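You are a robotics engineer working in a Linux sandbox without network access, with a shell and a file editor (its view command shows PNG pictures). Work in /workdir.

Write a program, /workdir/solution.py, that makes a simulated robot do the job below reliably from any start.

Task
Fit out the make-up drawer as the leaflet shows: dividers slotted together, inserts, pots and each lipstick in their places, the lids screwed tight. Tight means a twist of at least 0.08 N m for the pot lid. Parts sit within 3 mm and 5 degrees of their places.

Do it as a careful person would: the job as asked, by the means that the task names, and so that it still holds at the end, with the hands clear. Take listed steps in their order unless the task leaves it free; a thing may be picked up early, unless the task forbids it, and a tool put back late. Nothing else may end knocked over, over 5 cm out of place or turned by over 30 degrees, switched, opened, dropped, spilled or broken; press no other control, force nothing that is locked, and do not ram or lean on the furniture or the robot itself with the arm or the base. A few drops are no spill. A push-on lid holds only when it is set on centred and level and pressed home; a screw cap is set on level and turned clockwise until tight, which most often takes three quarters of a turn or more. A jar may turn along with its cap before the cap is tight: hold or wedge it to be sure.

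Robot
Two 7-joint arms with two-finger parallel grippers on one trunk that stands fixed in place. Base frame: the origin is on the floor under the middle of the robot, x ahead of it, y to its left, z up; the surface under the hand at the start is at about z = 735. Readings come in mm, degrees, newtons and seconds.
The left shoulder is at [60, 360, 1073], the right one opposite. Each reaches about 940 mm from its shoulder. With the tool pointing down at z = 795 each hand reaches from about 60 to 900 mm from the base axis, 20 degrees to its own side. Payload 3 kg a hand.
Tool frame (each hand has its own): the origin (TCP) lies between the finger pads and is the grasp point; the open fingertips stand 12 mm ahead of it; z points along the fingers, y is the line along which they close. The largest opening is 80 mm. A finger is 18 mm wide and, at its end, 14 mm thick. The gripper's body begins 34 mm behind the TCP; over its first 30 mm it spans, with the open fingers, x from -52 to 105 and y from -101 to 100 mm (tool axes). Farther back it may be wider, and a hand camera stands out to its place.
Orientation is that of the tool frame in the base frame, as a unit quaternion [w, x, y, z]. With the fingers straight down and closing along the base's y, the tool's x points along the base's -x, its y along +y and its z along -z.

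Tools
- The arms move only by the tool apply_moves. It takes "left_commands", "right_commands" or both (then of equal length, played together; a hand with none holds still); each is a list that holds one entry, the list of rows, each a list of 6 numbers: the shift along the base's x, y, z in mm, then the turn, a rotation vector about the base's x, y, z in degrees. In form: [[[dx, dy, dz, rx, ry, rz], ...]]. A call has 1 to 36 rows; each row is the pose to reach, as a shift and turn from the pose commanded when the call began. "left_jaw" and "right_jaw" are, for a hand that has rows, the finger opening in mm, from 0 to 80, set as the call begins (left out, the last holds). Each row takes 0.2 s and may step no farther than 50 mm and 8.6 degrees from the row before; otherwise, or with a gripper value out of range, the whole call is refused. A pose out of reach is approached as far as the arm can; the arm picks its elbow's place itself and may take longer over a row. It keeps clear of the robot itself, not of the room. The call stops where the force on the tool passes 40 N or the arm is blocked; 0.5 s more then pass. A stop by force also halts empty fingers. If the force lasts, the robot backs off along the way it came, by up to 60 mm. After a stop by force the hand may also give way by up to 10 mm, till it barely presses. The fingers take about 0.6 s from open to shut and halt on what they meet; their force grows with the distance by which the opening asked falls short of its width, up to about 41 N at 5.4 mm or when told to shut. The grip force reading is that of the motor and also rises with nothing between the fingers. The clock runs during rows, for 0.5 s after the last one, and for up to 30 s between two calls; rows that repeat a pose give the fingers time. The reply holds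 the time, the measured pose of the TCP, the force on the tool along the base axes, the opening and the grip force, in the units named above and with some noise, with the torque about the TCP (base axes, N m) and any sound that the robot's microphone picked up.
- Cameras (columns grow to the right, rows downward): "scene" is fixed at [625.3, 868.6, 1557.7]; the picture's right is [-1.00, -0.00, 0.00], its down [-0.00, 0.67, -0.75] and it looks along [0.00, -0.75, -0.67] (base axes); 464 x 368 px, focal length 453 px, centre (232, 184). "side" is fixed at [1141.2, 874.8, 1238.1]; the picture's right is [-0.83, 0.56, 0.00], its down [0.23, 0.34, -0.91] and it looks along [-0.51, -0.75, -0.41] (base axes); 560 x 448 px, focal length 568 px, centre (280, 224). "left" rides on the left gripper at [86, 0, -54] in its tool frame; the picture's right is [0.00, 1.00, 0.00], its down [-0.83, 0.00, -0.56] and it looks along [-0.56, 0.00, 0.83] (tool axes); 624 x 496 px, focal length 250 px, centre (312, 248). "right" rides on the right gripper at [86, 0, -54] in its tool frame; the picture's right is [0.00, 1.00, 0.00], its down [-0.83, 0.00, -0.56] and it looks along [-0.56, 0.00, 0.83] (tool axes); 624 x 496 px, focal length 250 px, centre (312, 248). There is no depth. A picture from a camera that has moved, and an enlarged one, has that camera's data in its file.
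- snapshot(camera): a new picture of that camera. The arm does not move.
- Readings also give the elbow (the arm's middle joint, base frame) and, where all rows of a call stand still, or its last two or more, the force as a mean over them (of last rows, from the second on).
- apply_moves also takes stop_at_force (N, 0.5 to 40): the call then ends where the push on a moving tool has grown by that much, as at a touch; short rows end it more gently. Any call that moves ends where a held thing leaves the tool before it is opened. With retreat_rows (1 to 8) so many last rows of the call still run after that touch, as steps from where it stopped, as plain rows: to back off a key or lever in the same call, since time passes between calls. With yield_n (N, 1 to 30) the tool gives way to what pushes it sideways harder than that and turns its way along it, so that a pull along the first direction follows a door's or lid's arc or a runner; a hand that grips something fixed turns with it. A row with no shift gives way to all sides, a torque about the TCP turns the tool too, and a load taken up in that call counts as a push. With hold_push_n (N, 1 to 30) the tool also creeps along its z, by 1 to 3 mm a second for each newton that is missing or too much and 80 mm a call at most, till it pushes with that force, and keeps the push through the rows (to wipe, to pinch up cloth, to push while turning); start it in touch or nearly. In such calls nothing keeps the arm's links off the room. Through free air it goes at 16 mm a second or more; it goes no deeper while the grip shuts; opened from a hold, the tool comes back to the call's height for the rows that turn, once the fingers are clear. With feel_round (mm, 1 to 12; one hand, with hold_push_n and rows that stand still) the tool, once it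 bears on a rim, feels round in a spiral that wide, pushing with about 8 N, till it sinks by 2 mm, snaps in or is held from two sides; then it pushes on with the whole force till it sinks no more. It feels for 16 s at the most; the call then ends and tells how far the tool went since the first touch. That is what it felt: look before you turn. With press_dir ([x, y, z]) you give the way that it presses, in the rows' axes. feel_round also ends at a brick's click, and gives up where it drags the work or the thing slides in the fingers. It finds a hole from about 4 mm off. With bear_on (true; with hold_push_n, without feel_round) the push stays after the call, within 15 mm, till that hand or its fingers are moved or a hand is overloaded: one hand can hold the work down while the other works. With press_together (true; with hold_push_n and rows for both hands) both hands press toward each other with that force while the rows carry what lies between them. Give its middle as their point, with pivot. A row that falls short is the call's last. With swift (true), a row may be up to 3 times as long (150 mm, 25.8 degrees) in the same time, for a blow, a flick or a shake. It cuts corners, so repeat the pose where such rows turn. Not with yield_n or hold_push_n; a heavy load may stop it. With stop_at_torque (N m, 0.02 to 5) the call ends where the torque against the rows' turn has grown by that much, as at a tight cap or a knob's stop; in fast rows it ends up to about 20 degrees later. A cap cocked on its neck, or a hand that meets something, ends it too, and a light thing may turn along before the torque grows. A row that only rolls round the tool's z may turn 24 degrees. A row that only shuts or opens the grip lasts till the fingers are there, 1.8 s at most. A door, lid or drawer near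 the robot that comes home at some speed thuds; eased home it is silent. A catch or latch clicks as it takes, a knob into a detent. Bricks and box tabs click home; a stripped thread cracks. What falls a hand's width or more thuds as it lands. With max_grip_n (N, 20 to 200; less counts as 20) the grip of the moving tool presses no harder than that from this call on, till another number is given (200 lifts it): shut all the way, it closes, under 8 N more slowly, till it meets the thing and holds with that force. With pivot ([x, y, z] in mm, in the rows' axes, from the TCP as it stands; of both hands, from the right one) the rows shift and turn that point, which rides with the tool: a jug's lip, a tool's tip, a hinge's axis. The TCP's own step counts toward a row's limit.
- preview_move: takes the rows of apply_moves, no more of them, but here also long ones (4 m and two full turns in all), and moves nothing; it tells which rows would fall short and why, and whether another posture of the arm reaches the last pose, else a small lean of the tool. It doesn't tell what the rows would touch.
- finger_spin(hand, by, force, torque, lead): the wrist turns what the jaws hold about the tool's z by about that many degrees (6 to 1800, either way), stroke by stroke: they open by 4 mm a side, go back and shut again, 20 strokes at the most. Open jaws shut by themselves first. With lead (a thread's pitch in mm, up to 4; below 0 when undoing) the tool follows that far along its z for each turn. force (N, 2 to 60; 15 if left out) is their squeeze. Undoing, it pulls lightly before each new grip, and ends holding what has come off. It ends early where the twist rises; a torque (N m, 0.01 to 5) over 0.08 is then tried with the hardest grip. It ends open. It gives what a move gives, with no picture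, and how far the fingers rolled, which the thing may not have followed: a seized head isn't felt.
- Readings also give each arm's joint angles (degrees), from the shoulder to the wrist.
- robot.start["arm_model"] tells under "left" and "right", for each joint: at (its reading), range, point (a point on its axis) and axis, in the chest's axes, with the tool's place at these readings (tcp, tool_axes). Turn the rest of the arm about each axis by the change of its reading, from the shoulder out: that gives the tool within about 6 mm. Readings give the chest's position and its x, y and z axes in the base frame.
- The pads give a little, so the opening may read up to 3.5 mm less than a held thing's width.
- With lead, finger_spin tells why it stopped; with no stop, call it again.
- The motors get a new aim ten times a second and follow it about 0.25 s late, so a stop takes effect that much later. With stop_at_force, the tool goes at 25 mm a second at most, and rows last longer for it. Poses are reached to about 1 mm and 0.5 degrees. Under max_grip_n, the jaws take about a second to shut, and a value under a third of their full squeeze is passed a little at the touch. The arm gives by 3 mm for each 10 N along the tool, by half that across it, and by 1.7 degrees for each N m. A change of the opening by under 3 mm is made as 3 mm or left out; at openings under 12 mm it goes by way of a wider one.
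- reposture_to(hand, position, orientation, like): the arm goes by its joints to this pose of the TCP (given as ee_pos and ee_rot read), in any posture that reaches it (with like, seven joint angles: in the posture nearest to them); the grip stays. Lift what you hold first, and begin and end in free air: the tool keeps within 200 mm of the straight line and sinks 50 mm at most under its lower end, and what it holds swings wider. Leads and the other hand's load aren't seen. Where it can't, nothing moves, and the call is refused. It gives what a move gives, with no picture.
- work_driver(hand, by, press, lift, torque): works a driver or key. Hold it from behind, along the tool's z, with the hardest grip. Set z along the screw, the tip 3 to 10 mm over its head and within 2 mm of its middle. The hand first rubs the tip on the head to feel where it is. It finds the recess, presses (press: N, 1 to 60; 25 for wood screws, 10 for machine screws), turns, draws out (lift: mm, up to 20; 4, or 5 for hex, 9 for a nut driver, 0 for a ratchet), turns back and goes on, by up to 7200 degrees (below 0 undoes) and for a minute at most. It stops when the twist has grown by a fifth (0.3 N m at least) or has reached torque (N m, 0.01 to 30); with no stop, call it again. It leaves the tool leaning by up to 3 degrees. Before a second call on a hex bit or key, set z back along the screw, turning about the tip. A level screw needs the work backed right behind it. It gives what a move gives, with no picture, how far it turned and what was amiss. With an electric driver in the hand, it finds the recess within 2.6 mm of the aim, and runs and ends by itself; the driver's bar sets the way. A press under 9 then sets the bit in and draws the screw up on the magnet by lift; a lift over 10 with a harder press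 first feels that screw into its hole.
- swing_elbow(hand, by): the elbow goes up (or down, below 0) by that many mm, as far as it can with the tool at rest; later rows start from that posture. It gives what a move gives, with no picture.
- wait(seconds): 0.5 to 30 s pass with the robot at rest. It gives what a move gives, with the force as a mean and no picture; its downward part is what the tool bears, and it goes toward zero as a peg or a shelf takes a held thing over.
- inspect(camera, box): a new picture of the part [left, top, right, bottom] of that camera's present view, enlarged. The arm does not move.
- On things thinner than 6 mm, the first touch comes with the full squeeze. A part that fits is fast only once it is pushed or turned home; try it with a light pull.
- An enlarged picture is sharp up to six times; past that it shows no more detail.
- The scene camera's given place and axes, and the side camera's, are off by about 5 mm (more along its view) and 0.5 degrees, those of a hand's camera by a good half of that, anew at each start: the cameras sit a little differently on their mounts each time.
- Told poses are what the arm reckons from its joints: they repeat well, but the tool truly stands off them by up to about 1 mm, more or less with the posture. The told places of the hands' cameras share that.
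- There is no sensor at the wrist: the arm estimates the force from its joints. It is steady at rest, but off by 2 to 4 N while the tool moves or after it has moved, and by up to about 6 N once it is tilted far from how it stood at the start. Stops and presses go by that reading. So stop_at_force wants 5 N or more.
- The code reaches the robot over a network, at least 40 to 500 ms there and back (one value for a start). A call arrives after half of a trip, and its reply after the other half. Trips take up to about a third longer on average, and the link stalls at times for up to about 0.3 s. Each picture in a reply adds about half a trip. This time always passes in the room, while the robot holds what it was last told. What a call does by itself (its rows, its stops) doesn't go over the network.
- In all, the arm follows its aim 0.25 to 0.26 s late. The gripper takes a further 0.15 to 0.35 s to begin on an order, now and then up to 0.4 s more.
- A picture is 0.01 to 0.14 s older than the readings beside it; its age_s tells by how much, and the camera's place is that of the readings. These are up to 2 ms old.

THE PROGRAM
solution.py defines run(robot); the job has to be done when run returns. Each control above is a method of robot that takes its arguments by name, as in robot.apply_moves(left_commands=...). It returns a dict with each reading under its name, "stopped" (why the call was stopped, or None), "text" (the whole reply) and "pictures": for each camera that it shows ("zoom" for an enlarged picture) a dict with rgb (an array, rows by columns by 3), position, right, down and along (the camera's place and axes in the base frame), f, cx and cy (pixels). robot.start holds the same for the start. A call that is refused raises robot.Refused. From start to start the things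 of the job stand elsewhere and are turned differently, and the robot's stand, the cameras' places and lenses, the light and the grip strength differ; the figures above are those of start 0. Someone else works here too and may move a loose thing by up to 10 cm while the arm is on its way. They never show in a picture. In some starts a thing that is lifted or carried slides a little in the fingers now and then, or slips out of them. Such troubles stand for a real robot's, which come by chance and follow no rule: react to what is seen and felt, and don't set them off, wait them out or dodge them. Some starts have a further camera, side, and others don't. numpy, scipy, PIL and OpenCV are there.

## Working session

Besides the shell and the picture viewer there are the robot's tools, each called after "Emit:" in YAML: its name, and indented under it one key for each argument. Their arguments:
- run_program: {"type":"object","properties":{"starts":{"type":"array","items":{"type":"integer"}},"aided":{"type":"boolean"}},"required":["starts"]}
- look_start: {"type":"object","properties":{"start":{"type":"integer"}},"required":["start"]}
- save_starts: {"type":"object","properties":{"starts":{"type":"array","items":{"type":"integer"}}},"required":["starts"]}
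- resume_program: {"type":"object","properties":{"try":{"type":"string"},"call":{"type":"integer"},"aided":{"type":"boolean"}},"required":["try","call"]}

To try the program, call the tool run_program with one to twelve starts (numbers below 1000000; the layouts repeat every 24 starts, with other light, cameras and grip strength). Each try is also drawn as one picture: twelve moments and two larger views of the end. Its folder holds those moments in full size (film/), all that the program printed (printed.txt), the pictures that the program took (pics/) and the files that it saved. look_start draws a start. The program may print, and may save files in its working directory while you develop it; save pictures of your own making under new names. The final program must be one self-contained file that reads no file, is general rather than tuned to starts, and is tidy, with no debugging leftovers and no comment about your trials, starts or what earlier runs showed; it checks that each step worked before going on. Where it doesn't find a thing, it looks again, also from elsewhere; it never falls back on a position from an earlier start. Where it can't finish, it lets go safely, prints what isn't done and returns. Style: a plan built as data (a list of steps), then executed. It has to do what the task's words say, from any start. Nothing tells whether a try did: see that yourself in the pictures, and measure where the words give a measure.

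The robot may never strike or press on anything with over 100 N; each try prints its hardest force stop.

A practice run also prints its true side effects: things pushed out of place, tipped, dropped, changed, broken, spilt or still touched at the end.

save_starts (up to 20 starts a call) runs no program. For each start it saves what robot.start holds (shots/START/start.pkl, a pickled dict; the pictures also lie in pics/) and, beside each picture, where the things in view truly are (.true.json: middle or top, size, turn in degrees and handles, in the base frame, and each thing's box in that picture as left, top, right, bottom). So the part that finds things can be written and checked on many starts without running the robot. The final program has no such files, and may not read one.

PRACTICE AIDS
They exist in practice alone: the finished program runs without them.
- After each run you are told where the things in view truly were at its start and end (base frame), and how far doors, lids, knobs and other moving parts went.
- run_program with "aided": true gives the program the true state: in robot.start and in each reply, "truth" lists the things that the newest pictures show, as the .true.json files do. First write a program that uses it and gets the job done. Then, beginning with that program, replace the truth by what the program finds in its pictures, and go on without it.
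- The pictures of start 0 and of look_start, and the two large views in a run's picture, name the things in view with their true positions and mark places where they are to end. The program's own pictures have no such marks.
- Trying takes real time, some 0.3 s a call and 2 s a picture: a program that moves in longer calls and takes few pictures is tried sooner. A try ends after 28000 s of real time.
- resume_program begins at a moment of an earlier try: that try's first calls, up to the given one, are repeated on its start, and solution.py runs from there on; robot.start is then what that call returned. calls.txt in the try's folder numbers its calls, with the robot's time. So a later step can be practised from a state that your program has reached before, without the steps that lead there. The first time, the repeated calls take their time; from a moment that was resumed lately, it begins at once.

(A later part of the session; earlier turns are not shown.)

```bash
cd /workdir; cat dev.py truth.py t12.py t5.py; ls shots | tr '\n' ' '; ls runs; ls runs/027_start2 runs/021_start12; cat runs/021_start12/printed.txt | tail -50
```

```text
import glob,sys,pickle,os
def load(upto='z'):
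    src=''.join(open(f).read() for f in sorted(glob.glob('/workdir/src/*.py')) if os.path.basename(f)[0]<=upto)
    open('/workdir/tmp/_sol.py','w').write(src)
    sys.path.insert(0,'/workdir/tmp'); import _sol; return _sol
import numpy as np, cv2
np.set_printoptions(precision=2,suppress=True,linewidth=200)
def overlay(S,view,items,others=()):
    im=np.ascontiguousarray(view.rgb[...,::-1]).copy()
    for shape,pose in items:
        pr=S.Probe(view,shape,pose,1.0,others)
        if not pr.count: continue
        m,ok=pr.peaks(1.0)
        for uv,mm,o,sc in zip(pr.uv,m,ok,pr.scale):
            cv2.circle(im,tuple((uv*16).round().astype(int)),12,(0,255,0) if o and abs(mm/sc)<np.hypot(.45,.5/sc) else (0,0,255),-1,cv2.LINE_AA,4)
    return im
def load_views(S,path):
    out=[]
    for d in pickle.load(open(path,'rb')):
        T=d['told']; v=S.View(dict(rgb=d['rgb'],position=T[:3,3],right=T[:3,0],down=T[:3,1],along=T[:3,2],f=d['f'],cx=d['centre'][0]+.5,cy=d['centre'][1]+.5)); v.blockers=[(S.hand_shape(d['width']),d['tool'])]
        v.side=d['side']; out.append(v)
    return out
def calib(S,V,s,quiet=True):
    D=S.spot_drawer(S.View(pickle.load(open(f'/workdir/shots/{s%24}/start.pkl','rb'))['pictures']['scene'])).pose
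    D=S.levelled(D,735)
    for side in ('left','right'):
        W=[v for v in V if v.side==side]
        if not W: continue
        f,m=S.calibrate(W,D)
        if not quiet: print(s,side,len(W),f.pose[:3,3],round(S.yaw_of(f.pose),2),round(f.score,2),S.untwist(m))
        D=f.pose; w=S.white_of(W,D)
        for v in W: v.white=w
    return D
def mkview(S,d):
    T=d['told']; v=S.View(dict(rgb=d['rgb'],position=T[:3,3],right=T[:3,0],down=T[:3,1],along=T[:3,2],f=d['f'],cx=d['centre'][0]+.5,cy=d['centre'][1]+.5),None,d['white'])
    v.pose=d['pose']; v.blockers=[(S.hand_shape(d['width']),d['tool'])]; v.tool=d['tool']; return v
def load_survey(S,path):
    d=pickle.load(open(path,'rb')); return [mkview(S,x) for x in d['views']],d['drawer'],d['leaflet']
def load_rec(S,run):
    ns=S.__dict__
    if 'restore' not in ns:
        cwd=os.getcwd(); os.chdir('/workdir/tmp'); exec(open('/workdir/x_dev.py').read(),ns); os.chdir(cwd)
        ns['log']=lambda *a: print(*[np.round(x,2) if isinstance(x,(np.ndarray,float)) else x for x in a])
    d=pickle.load(open(f'/workdir/runs/{run}/rec.pkl','rb'))
    def view(i):
        r=dict(d['rec'][i]); r['rgb']=cv2.imdecode(r['jpg'],1); v=mkview(S,r); v.side=r['side']; return v
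    def scene(i):
        st=d['rec'][i]['state'] if isinstance(i,int) else d['marks'][i][1]
        return S.restore(getattr(S,'Job',S.Handler),None,st)
    return d,view,scene
def draw(S,sc,v,names=None):
    im=np.ascontiguousarray(v.rgb[...,::-1]).copy()
    for t in sc.things:
        if names and not any(n in t.kind.name for n in names): continue
        pr=S.Probe(v,t.shape,t.pose,1.0,sc.bodies(t))
        if not pr.count: continue
        m,ok=pr.peaks(1.0)
        for uv,mm,o,s_ in zip(pr.uv,m,ok,pr.scale):
            cv2.circle(im,tuple((uv*16).round().astype(int)),14,(0,255,0) if o and abs(mm/s_)<np.hypot(.45,.5/s_) else (0,0,255),-1,cv2.LINE_AA,4)
    return im
import json,glob,numpy as np
def truth(s):
    T={}
    for f in glob.glob(f'/workdir/shots/{s}/pics/*.true.json'):
        for t in json.load(open(f))['things']:
            T[(t['name'],tuple(t['centre']))]=t
    return list(T.values())
from dev import *; S=load(); from truth import truth
import itertools
def mk(side,st):
    a=S.Arm.__new__(S.Arm); a.side=side; a.sign=1 if side=='left' else -1; m=st['arm_model'][side]; a.shoulder=np.add(st['chest position'],m['point'][1]); a.roll_range=m['range'][6]; return a
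for s in range(24):
    st=pickle.load(open(f'shots/{s}/start.pkl','rb')); A=[mk(x,st) for x in ('left','right')]; T=truth(s)
    D=[t for t in T if 'drawer' in t['name']][0]; out=[]
    for t in sorted([t for t in T if 'divider' in t['name']],key=lambda t:t['name']):
        P=S.frame(*t['centre'][:2],745,t['yaw']); r=[]
        for offs in ((0,),(0,-40,40)):
            r.append(min((a.posture(P@S.frame(0,0,28-4.5,h)@S.tool_pose(-o,0,0,0,p)@S.frame(z=4.5-12.3))[0],a.side[0]) for a in A for h in (0,180) for o in offs for p in (0,14,-14)))
        out.append('%s%d/%d'%(r[0][1],r[0][0],r[1][0]))
    near=[(t['name'][:6],int(min(np.linalg.norm(np.array(t['centre'][:2])-a.shoulder[:2]) for a in A))) for t in T]
    print(s,D['centre'][:2],D['yaw'],out,[n for n in near if n[1]<300])
from dev import *; S=load()
from truth import truth
import time,glob
def scene_of(path):
    V,D,L=load_survey(S,path); sc=S.Scene.__new__(S.Scene); sc.things=[]; sc.drawer=sc.add(S.DRAWER,D); sc.leaflet=sc.add(S.LEAFLET,L); return sc,V
if __name__=='__main__':
  for path in sys.argv[1:]:
    s=int(path.split('start')[-1].split('/')[0].split('.')[0]); T=truth(s%24); t0=time.time()
    sc,V=scene_of(path); D=sc.drawer.pose; c=D[:3,3]
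    sc.find_rack(V); R=sc.rack.pose
    t=[t for t in T if 'divider' in t['name']]; m=np.mean([x['centre'][:2] for x in t],0)
    out=f'{s}: leaflet {S.untwist(np.linalg.inv(D)@sc.leaflet.pose)[[0,1,5]].round()} rack {(R[:2,3]-m).round(1)} {S.wrap(S.yaw_of(R)-t[0]["yaw"]):.1f}'
    for k in [S.POT,S.CADDY,S.PAD,S.STAND,S.RED,S.ORANGE,S.BLUE,S.BLACK,S.LID]:
        n=4 if k in(S.POT,S.LID) else 1; rated=[]
        for pose,match in sc.candidates(k,V,c,540,n+2):
            f=S.settle(k,pose,V,sc.bodies()) if match>.25 else S.Fit(pose,0,0); rated.append((match*f.score,match,f))
        rated.sort(key=lambda r:-r[0]); out+='\n   '*(k in(S.POT,S.RED))+f'| {k.name[:6]} '
        for r,match,f in rated[:n]:
            sc.add(k,f.pose); tt=[t for t in T if t['name'].endswith(k.name) and np.linalg.norm(t['centre'][:2]-f.pose[:2,3])<20]
            out+=f'{r:.2f}'+(f"(e{np.linalg.norm(tt[0]['centre'][:2]-f.pose[:2,3]):.0f},{S.wrap(S.yaw_of(f.pose)-tt[0]['yaw'],k.period):.0f}) " if tt else '? ')
        out+=f'>{rated[n][0]:.2f} '
    print(out,'%.0fs'%(time.time()-t0),flush=True)
0 1 10 11 12 13 14 15 16 17 18 19 2 20 21 22 23 3 4 5 6 7 8 9 003_start12
004_start12
005_start12
006_start0
006_start1
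006_start10
006_start11
006_start2
006_start3
006_start4
006_start5
006_start6
006_start7
006_start8
006_start9
007_start12
008_start12
009_start12
010_start12
011_start0
012_start0
013_start0
013_start12
013_start2
014_start0
014_start1
014_start10
014_start12
014_start13
014_start2
014_start6
014_start7
015_start12
016_start12
017_start12
018_start12
019_start12
020_start12
021_start12
022_start12
023_start12
024_start12
025_start12
026_start12
027_start2
runs/021_start12:
calls.txt
film
film.png
log.txt
pics
printed.txt
rec.pkl
solution.py

runs/027_start2:
calls.txt
film
film.png
log.txt
pics
printed.txt
solution.py
```

View /workdir/start0/pics/000_scene.png

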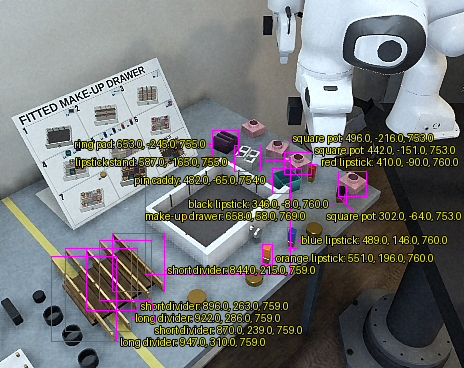

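```bash
cd /workdir && python3 t12.py; cat runs/021_start12/log.txt | head -60; tail -5 runs/021_start12/calls.txt
```

```text
0 [658.0, 58.0] -132.0 ['l772/745', 'l749/721', 'l724/696', 'l701/671', 'l679/648'] []
1 [691.0, 53.0] -134.0 ['l725/702', 'l698/674', 'l671/646', 'l644/619', 'l619/592'] []
2 [559.0, -492.0] -176.0 ['r780/779', 'r745/745', 'r710/709', 'r676/675', 'r641/640'] [('pin ca', 285), ('blue l', 178), ('square', 199), ('square', 210), ('square', 216)]
3 [671.0, 132.0] -135.0 ['l676/644', 'l657/624', 'l639/605', 'l622/588', 'l607/572'] []
4 [668.0, 105.0] -139.0 ['l760/737', 'l733/709', 'l705/681', 'l679/653', 'l652/626'] []
5 [671.0, -9.0] -135.0 ['l746/722', 'l720/695', 'l694/668', 'l670/642', 'l646/618'] []
6 [622.0, 460.0] -84.0 ['l595/569', 'l570/543', 'l545/517', 'l522/493', 'l500/470'] []
7 [692.0, 17.0] -134.0 ['l677/643', 'l660/626', 'l644/609', 'l629/594', 'l616/579'] []
8 [671.0, 62.0] -135.0 ['l778/755', 'l750/726', 'l724/699', 'l697/671', 'l672/645'] []
9 [657.0, 39.0] -135.0 ['l729/694', 'l714/678', 'l700/664', 'l686/650', 'l675/638'] []
10 [687.0, 43.0] -139.0 ['l693/671', 'l666/642', 'l639/614', 'l612/587', 'l586/560'] []
11 [687.0, 112.0] -141.0 ['l731/700', 'l711/679', 'l692/659', 'l673/639', 'l656/622'] []
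12 [543.0, 454.0] 80.0 ['l576/544', 'l558/525', 'l540/506', 'l525/490', 'l511/475'] [('red li', 286), ('blue l', 250)]
13 [713.0, 164.0] -135.0 ['l752/726', 'l727/700', 'l703/675', 'l681/652', 'l658/628'] []
14 [564.0, 485.0] -90.0 ['l551/525', 'l526/499', 'l501/474', 'l478/449', 'l456/426'] []
15 [689.0, 32.0] -128.0 ['l731/706', 'l704/679', 'l677/651', 'l653/626', 'l628/600'] []
16 [704.0, 47.0] -133.0 ['l715/685', 'l694/663', 'l673/641', 'l653/621', 'l635/601'] []
17 [670.0, 76.0] -134.0 ['l718/683', 'l701/666', 'l687/651', 'l673/637', 'l662/625'] []
18 [535.0, 414.0] -95.0 ['l516/491', 'l490/464', 'l466/439', 'l442/414', 'l420/391'] []
19 [526.0, 443.0] -90.0 ['l622/601', 'l594/571', 'l566/542', 'l540/515', 'l513/488'] [('red li', 261)]
20 [688.0, 121.0] -137.0 ['l748/721', 'l723/695', 'l698/670', 'l675/646', 'l653/623'] []
21 [670.0, 59.0] -135.0 ['l763/736', 'l738/711', 'l714/685', 'l690/661', 'l668/638'] []
22 [671.0, 132.0] -135.0 ['l770/747', 'l742/718', 'l716/691', 'l689/664', 'l664/637'] []
23 [674.0, 134.0] -132.0 ['l704/682', 'l676/653', 'l649/625', 'l622/598', 'l596/570'] []
[587/0] pot [-96. -64.   6.]
[588/0] way 1.42 left [-2.87  0.   20.04] 0. -14. -135. 54 43. 0
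[591/1] relook lid [ -0.88   0.41   0.    -0.     0.   -10.  ] 0.99 71
[593/2] relook lid [ -0.33  -0.14  -0.    -0.     0.   -10.  ] 0.99 71
[595/2] grip lid 38. [-0.16 -0.67 -0.   -0.16 -0.15 -0.08]
[596/2] == mark picked0
[601/4] load [-0.7   0.61 -0.19  0.08  0.85  0.28] 1. [-0.6   0.6  -0.3   0.08  1.06  0.26] 0.99 100
[601/4] host [-0.55  0.44 -0.75  0.04 -0.05 -0.25] 0.95 148
[604/6] load [-0.51  0.56 -0.34  0.03  0.73  0.09] 1. [-0.38  0.56 -0.48  0.02  0.94  0.07] 0.99 109
[604/6] host [ 0.25  0.4  -0.26 -0.    0.01  0.04] 0.94 87
[604/6] miss [0.14 0.17] 0.09
[605/6]    stopped: stopped in row 9 (left hand): the force on the tool changed by as much as was asked; the commanded pose now lies on the row's line, as far along as the tool got
[605/6] down True 4.88 [ 1.47 -0.47  4.88  0.04 -0.12 -0.07] [-0.4  0.5  2.4] [-0.11 -0.03  0.13]
[605/6] TROUBLE the lid did not go in
[610/9] host [-0.77  0.02 -0.15 -0.16 -0.24  0.03] 0.84 709
[610/9] check lid [-0.89  0.89  1.2  -0.06  0.96  0.  ] 0.88 144
[610/9] == mark put1
[610/9] pot [-96.  64.   6.]
[611/9] way 7.08 left [ 6.17  3.56 20.04] 30. -14. -45. 54 43. 4
[615/10] relook lid [ -0.44   0.65   0.    -0.     0.   -10.  ] 0.97 71
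[617/11] relook lid [ -0.16  -0.04   0.    -0.     0.   -10.  ] 0.99 70
[619/11] grip lid 38.4 [-0.14  0.32 -0.51  0.22 -0.08  0.08]
[620/11] == mark picked2
[625/13] load [ 0.49  0.61 -0.08 -0.08  2.34 -0.24] 0.97 [ 0.5   0.59 -0.15 -0.14  2.94 -0.45] 0.99 105
[625/13] host [ 0.25 -0.11 -0.29  0.03  0.02 -0.23] 0.92 78
[628/15] load [ 0.48  0.64 -0.   -0.04  2.37 -0.08] 0.97 [ 0.48  0.61 -0.07 -0.14  3.1  -0.37] 0.99 118
[628/15] host [-0.12  0.18 -0.26  0.    0.01  0.17] 0.93 45
[628/15] miss [0.02 0.23] 0.25
[629/15]    stopped: stopped in row 8 (left hand): the force on the tool changed by as much as was asked; the commanded pose now lies on the row's line, as far along as the tool got
[629/15] down True 1.53 [ 0.03  0.08  5.53 -0.12  0.47  0.06] [-0.5  0.7  2.8] [-0.05 -0.01  0.21]
[633/17] host [ 0.86  0.22 -0.28 -0.04  0.01 -0.04] 0.72 553
[633/17] check lid [-0.44 -0.98  6.19 -0.69  0.58  0.  ] 0.86 138
[633/17] == mark put3
629 706.0 s apply_moves
630 707.7 s apply_moves
631 710.1 s apply_moves
632 710.1 s snapshot
633 710.2 s inspect
```

```bash
cd /workdir && python3 t5.py tmp/sv_start0.pkl tmp/sv_start1.pkl tmp/sv_start2.pkl tmp/sv_start6.pkl tmp/sv_start7.pkl tmp/sv_start10.pkl tmp/sv_start12.pkl tmp/sv_start13.pkl
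```

```text
0: leaflet [-70. 212.  -1.] rack [0.8 1. ] -0.2
   | pot 0.42(e2,-0) 0.37? 0.35(e2,0) 0.32(e2,-1) >0.00 | pin ca 0.34(e2,0) >0.00 | ring p 0.24(e2,0) >0.00 | lipsti 0.33(e3,0) >0.08 
   | red li 0.44(e1,-4) >0.07 | orange 0.65(e1,2) >0.07 | blue l 0.60(e1,-1) >0.07 | black  0.55(e2,3) >0.15 | lid 0.50? 0.49? 0.45? 0.39? >0.00  22s
1: leaflet [-54. 171.   6.] rack [-0.5  0. ] -0.2
   | pot 0.53(e2,0) 0.45? 0.39(e1,1) 0.33(e2,0) >0.00 | pin ca 0.38(e0,-0) >0.00 | ring p 0.29(e1,0) >0.00 | lipsti 0.45(e1,0) >0.08 
   | red li 0.54(e1,3) >0.08 | orange 0.60(e1,1) >0.08 | blue l 0.68(e1,2) >0.08 | black  0.46(e0,3) >0.13 | lid 0.51? 0.48? 0.35? 0.26? >0.18  22s
2: leaflet [-19. 185.  -3.] rack [-1.1  0.6] -0.0
   | pot 0.42(e1,-1) 0.35? 0.34(e1,0) 0.33(e1,-0) >0.00 | pin ca 0.49(e1,0) >0.00 | ring p 0.27(e2,1) >0.00 | lipsti 0.44(e2,0) >0.08 
   | red li 0.60(e1,-2) >0.00 | orange 0.58(e1,-0) >0.00 | blue l 0.58(e2,3) >0.00 | black  0.61(e2,2) >0.15 | lid 0.48? 0.43? 0.42? 0.38? >0.00  19s
6: leaflet [ -0. 172.  -6.] rack [-0.2 -0.1] -0.3
   | pot 0.50(e1,0) 0.50(e1,0) 0.49? 0.44(e1,-0) >0.00 | pin ca 0.33(e1,1) >0.00 | ring p 0.35(e2,-1) >0.00 | lipsti 0.59(e2,-0) >0.10 
   | red li 0.56(e1,-5) >0.06 | orange 0.43(e3,1) >0.06 | blue l 0.62(e3,3) >0.06 | black  0.54(e0,-4) >0.10 | lid 0.61? 0.48? 0.44? 0.36? >0.12  24s
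7: leaflet [-73. 157.  -9.] rack [-0.3  0.9] 0.6
   | pot 0.52(e2,1) 0.40(e1,1) 0.39(e1,-0) 0.38? >0.00 | pin ca 0.34(e1,0) >0.00 | ring p 0.39(e2,-1) >0.00 | lipsti 0.57(e2,0) >0.09 
   | red li 0.60(e1,2) >0.11 | orange 0.48(e0,0) >0.11 | blue l 0.66(e1,1) >0.11 | black  0.40(e1,1) >0.18 | lid 0.47? 0.46? 0.43? 0.26? >0.00  20s
10: leaflet [-18. 168.   3.] rack [0.9 1.3] -0.0
   | pot 0.44(e2,0) 0.40(e1,0) 0.39? 0.37(e1,0) >0.00 | pin ca 0.34(e1,1) >0.00 | ring p 0.30(e2,-0) >0.00 | lipsti 0.47(e2,-0) >0.08 
   | red li 0.60(e0,-1) >0.08 | orange 0.63(e1,-1) >0.08 | blue l 0.53(e1,-3) >0.08 | black  0.40(e1,-0) >0.13 | lid 0.55? 0.53? 0.38? 0.38? >0.00  22s
12: leaflet [ -30. -245. -175.] rack [0.2 1. ] -0.2
   | pot 0.44? 0.43(e1,0) 0.40(e1,-1) 0.39(e1,-1) >0.00 | pin ca 0.25(e2,-8) >0.00 | ring p 0.22(e2,-0) >0.00 | lipsti 0.64(e1,0) >0.08 
   | red li 0.57(e2,2) >0.06 | orange 0.45(e0,1) >0.06 | blue l 0.70(e1,-3) >0.06 | black  0.36(e1,-2) >0.15 | lid 0.63? 0.55? 0.55? 0.47? >0.07  19s
13: leaflet [-66. 188.   2.] rack [-0.3  1.2] 0.2
   | pot 0.47(e2,1) 0.44? 0.42(e2,0) 0.37(e1,-1) >0.00 | pin ca 0.36(e1,0) >0.00 | ring p 0.32(e1,1) >0.00 | lipsti 0.64(e2,-0) >0.08 
   | red li 0.46(e1,0) >0.07 | orange 0.68(e3,1) >0.07 | blue l 0.66(e1,-2) >0.07 | black  0.36(e3,-1) >0.13 | lid 0.68? 0.61? 0.50? 0.45? >0.00  21s
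```

```bash
cd /workdir && cat ortho.py | head -30; ls tmp | tr '\n' ' '; cat x_h.py; cat runs/027_start2/log.txt | head -30
```

```text
from dev import *; S=load(); from mont import montage
def ortho(V,c,half=520,step=2.0):
    g=S.ground(c,half,step,735.); tot=np.zeros(g.shape,np.float32); W=np.zeros(g.shape[:2],np.float32)+1e-9
    for v in V:
        seen=v.shows(g.reshape(-1,3)).reshape(g.shape[:2]); d=g-v.eye; w=seen*(abs(d[...,2])/np.linalg.norm(d,axis=2))**30
        tot+=w[...,None]*S.pixels(v.rgb,v.project(g)); W+=w
    im=(tot/W[...,None]).clip(0,255).astype(np.uint8)[...,::-1]
    return np.ascontiguousarray(im.transpose(1,0,2)[::-1,::-1]),(lambda p: tuple(np.rint([(c[1]+half-p[1])/step,(c[0]+half-p[0])/step]).astype(int)))
if __name__=='__main__':
    ims=[]
    for s in sys.argv[1:]:
        V,D,L=load_survey(S,f'tmp/sv_start{s}.pkl'); im,P=ortho([v for v in V if v.eye[2]>1000],D[:2,3])
        for y in (360,-360): cv2.circle(im,P((60,y)),int(790/2),(0,0,255),1); cv2.circle(im,P((60,y)),5,(0,0,255),-1)
        cv2.putText(im,s,(5,20),0,.7,(0,255,255),2); ims.append(im)
    montage(ims,3,'tmp/a.png',0.9)
_sol.py _state.py a.png b.png log.txt mount12.npy o1.txt o2.txt sv_start0.pkl sv_start1.pkl sv_start10.pkl sv_start12.pkl sv_start13.pkl sv_start2.pkl sv_start6.pkl sv_start7.pkl def run(robot):
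    try:
        sc=Handler(Counting(robot)); SCENE[0]=sc; arm=sc.arms[1]
        sc.park(sc.arms[0]); arm.go(tool_pose(450,-400,1000,0)); 
        for az in (30,0,-30):
          for r in (175,200,230,260,300):
            for p in (0,-14):
                out=''
                for h in range(-150,181,30):
                    x,y=arm.shoulder[:2]+r*np.array([np.cos(np.radians(az)),np.sin(np.radians(az))])
                    tool=tool_pose(x,y,785,az+h,p if abs(h)<=90 else -p); s,_,roll=arm.posture(tool)
                    ok=arm.reaches([at_height(tool,900),tool]); out+=' %s%3d/%4d'%('+' if ok else ' ',s,roll)
                log(az,r,p,out)
        log(robot.preview_move(**arm.commands([tool_pose(230,-330,900,0),tool_pose(230,-330,785,0)]))['text'])
    except Exception: log(traceback.format_exc())
[16/0] 30 175 0   118/-210  118/ 120  118/  90  118/  60  118/  30  118/   0  118/ -29  118/ -60  118/ -90  118/-120  118/-150  118/-180
[28/0] 30 175 -14   150/-203  138/ 132  123/  74  138/  47  150/  23  154/   0  150/ -23  138/ -47  123/ -74  138/-132  150/-156  154/-180
[40/0] 30 200 0   138/-210  138/ 120  138/  90  138/  60  138/  30  138/   0  138/ -29  138/ -60  138/ -90  138/-120  138/-150  138/-180
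[52/0] 30 200 -14   172/-204  159/ 130  143/  75  159/  49  172/  24  177/   0  172/ -24  159/ -49  143/ -75  159/-130  172/-155  177/-180
[64/0] 30 230 0   163/-210  163/ 120  163/  90  163/  60  163/  30  163/   0  163/ -29  163/ -60  163/ -90  163/-120  163/-150  163/-180
[76/0] 30 230 -14   200/-204 +186/ 129  168/  77 +186/  50 +200/  24 +205/   0 +200/ -24 +186/ -50  168/ -77 +186/-129 +200/-155  205/-180
[88/0] 30 260 0   190/-210 +190/ 120 +190/  90 +190/  60 +190/  30 +190/   0 +190/ -29 +190/ -60 +190/ -90 +190/-120 +190/-150  190/-180
[100/0] 30 260 -14  +228/-205 +214/ 128 +195/  79 +214/  51 +228/  25 +234/   0 +228/ -25 +214/ -51 +195/ -79 +214/-128 +228/-154 +234/-180
[112/0] 30 300 0  +226/-210 +226/ 120 +226/  90 +226/  60 +226/  30 +226/   0 +226/ -29 +226/ -60 +226/ -90 +226/-120 +226/-150 +226/-180
[124/0] 30 300 -14  +267/-205 +251/ 127 +231/  80 +251/  52 +267/  25 +272/   0 +267/ -25 +251/ -52 +231/ -80 +251/-127 +267/-154 +272/-180
[136/0] 0 175 0   118/-210  118/ 120  118/  90  118/  60  118/  30  118/   0  118/ -30  118/ -59  118/ -90  118/-120  118/-150  118/-180
[148/0] 0 175 -14   150/-203  138/ 132  123/  74  138/  47  150/  23  154/   0  150/ -23  138/ -47  123/ -74  138/-132  150/-156  154/-180
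[160/0] 0 200 0   138/-210  138/ 120  138/  90  138/  60  138/  30  138/   0  138/ -30  138/ -59  138/ -90  138/-120  138/-150  138/-180
[172/0] 0 200 -14   172/-204  159/ 130  143/  75  159/  49  172/  24  177/   0  172/ -24  159/ -49  143/ -75  159/-130  172/-155  177/-180
[184/0] 0 230 0   163/-210  163/ 120  163/  90  163/  60  163/  30  163/   0  163/ -30  163/ -59  163/ -90  163/-120  163/-150  163/-180
[196/0] 0 230 -14   200/-204 +186/ 129  168/  77 +186/  50 +200/  24 +205/   0 +200/ -24 +186/ -50  168/ -77 +186/-129 +200/-155  205/-180
[208/0] 0 260 0   190/-210 +190/ 120 +190/  90 +190/  60 +190/  30 +190/   0 +190/ -30 +190/ -59 +190/ -90 +190/-120 +190/-150  190/-180
[220/0] 0 260 -14  +228/-205 +214/ 128 +195/  79 +214/  51 +228/  25 +234/   0 +228/ -25 +214/ -51 +195/ -79 +214/-128 +228/-154 +234/-180
[232/0] 0 300 0  +226/-210 +226/ 120 +226/  90 +226/  60 +226/  30 +226/   0 +226/ -30 +226/ -59 +226/ -90 +226/-120 +226/-150 +226/-180
[244/0] 0 300 -14  +267/-205 +251/ 127 +231/  80 +251/  52 +267/  25 +272/   0 +267/ -25 +251/ -52 +231/ -80 +251/-127 +267/-154 +272/-180
[256/0] -30 175 0   118/-210  118/ 120  118/  90  118/  60  118/  30  118/   0  118/ -30  118/ -60  118/ -89  118/-120  118/-150  118/-180
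[268/0] -30 175 -14   150/-203  138/ 132  123/  74  138/  47  150/  23  154/   0  150/ -23  138/ -47  123/ -74  138/-132  150/-156  154/-180
[280/0] -30 200 0   138/-210  138/ 120  138/  90  138/  60  138/  30  138/   0  138/ -30  138/ -60  138/ -89  138/-120  138/-150  138/-180
[292/0] -30 200 -14   172/-204  159/ 130  143/  75  159/  49  172/  24  177/   0  172/ -24  159/ -49  143/ -75  159/-130  172/-155  177/-180
[304/0] -30 230 0   163/-210  163/ 120  163/  90  163/  60  163/  30  163/   0  163/ -30  163/ -60  163/ -89  163/-120  163/-150  163/-180
[316/0] -30 230 -14   200/-204 +186/ 129  168/  77 +186/  50 +200/  24 +205/   0 +200/ -24 +186/ -50  168/ -77 +186/-129 +200/-155  205/-180
[328/0] -30 260 0   190/-210 +190/ 120 +190/  90 +190/  60 +190/  30 +190/   0 +190/ -30 +190/ -60 +190/ -89 +190/-120 +190/-150  190/-180
[340/0] -30 260 -14  +228/-205 +214/ 128 +195/  79 +214/  51 +228/  25 +234/   0 +228/ -25 +214/ -51 +195/ -79 +214/-128 +228/-154 +234/-180
[352/0] -30 300 0  +226/-210 +226/ 120 +226/  90 +226/  60 +226/  30 +226/   0 +226/ -30 +226/ -60 +226/ -89 +226/-120 +226/-150 +226/-180
[364/0] -30 300 -14  +267/-205 +251/ 127 +231/  80 +251/  52 +267/  25 +272/   0 +267/ -25 +251/ -52 +231/ -80 +251/-127 +267/-154 +272/-180
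```

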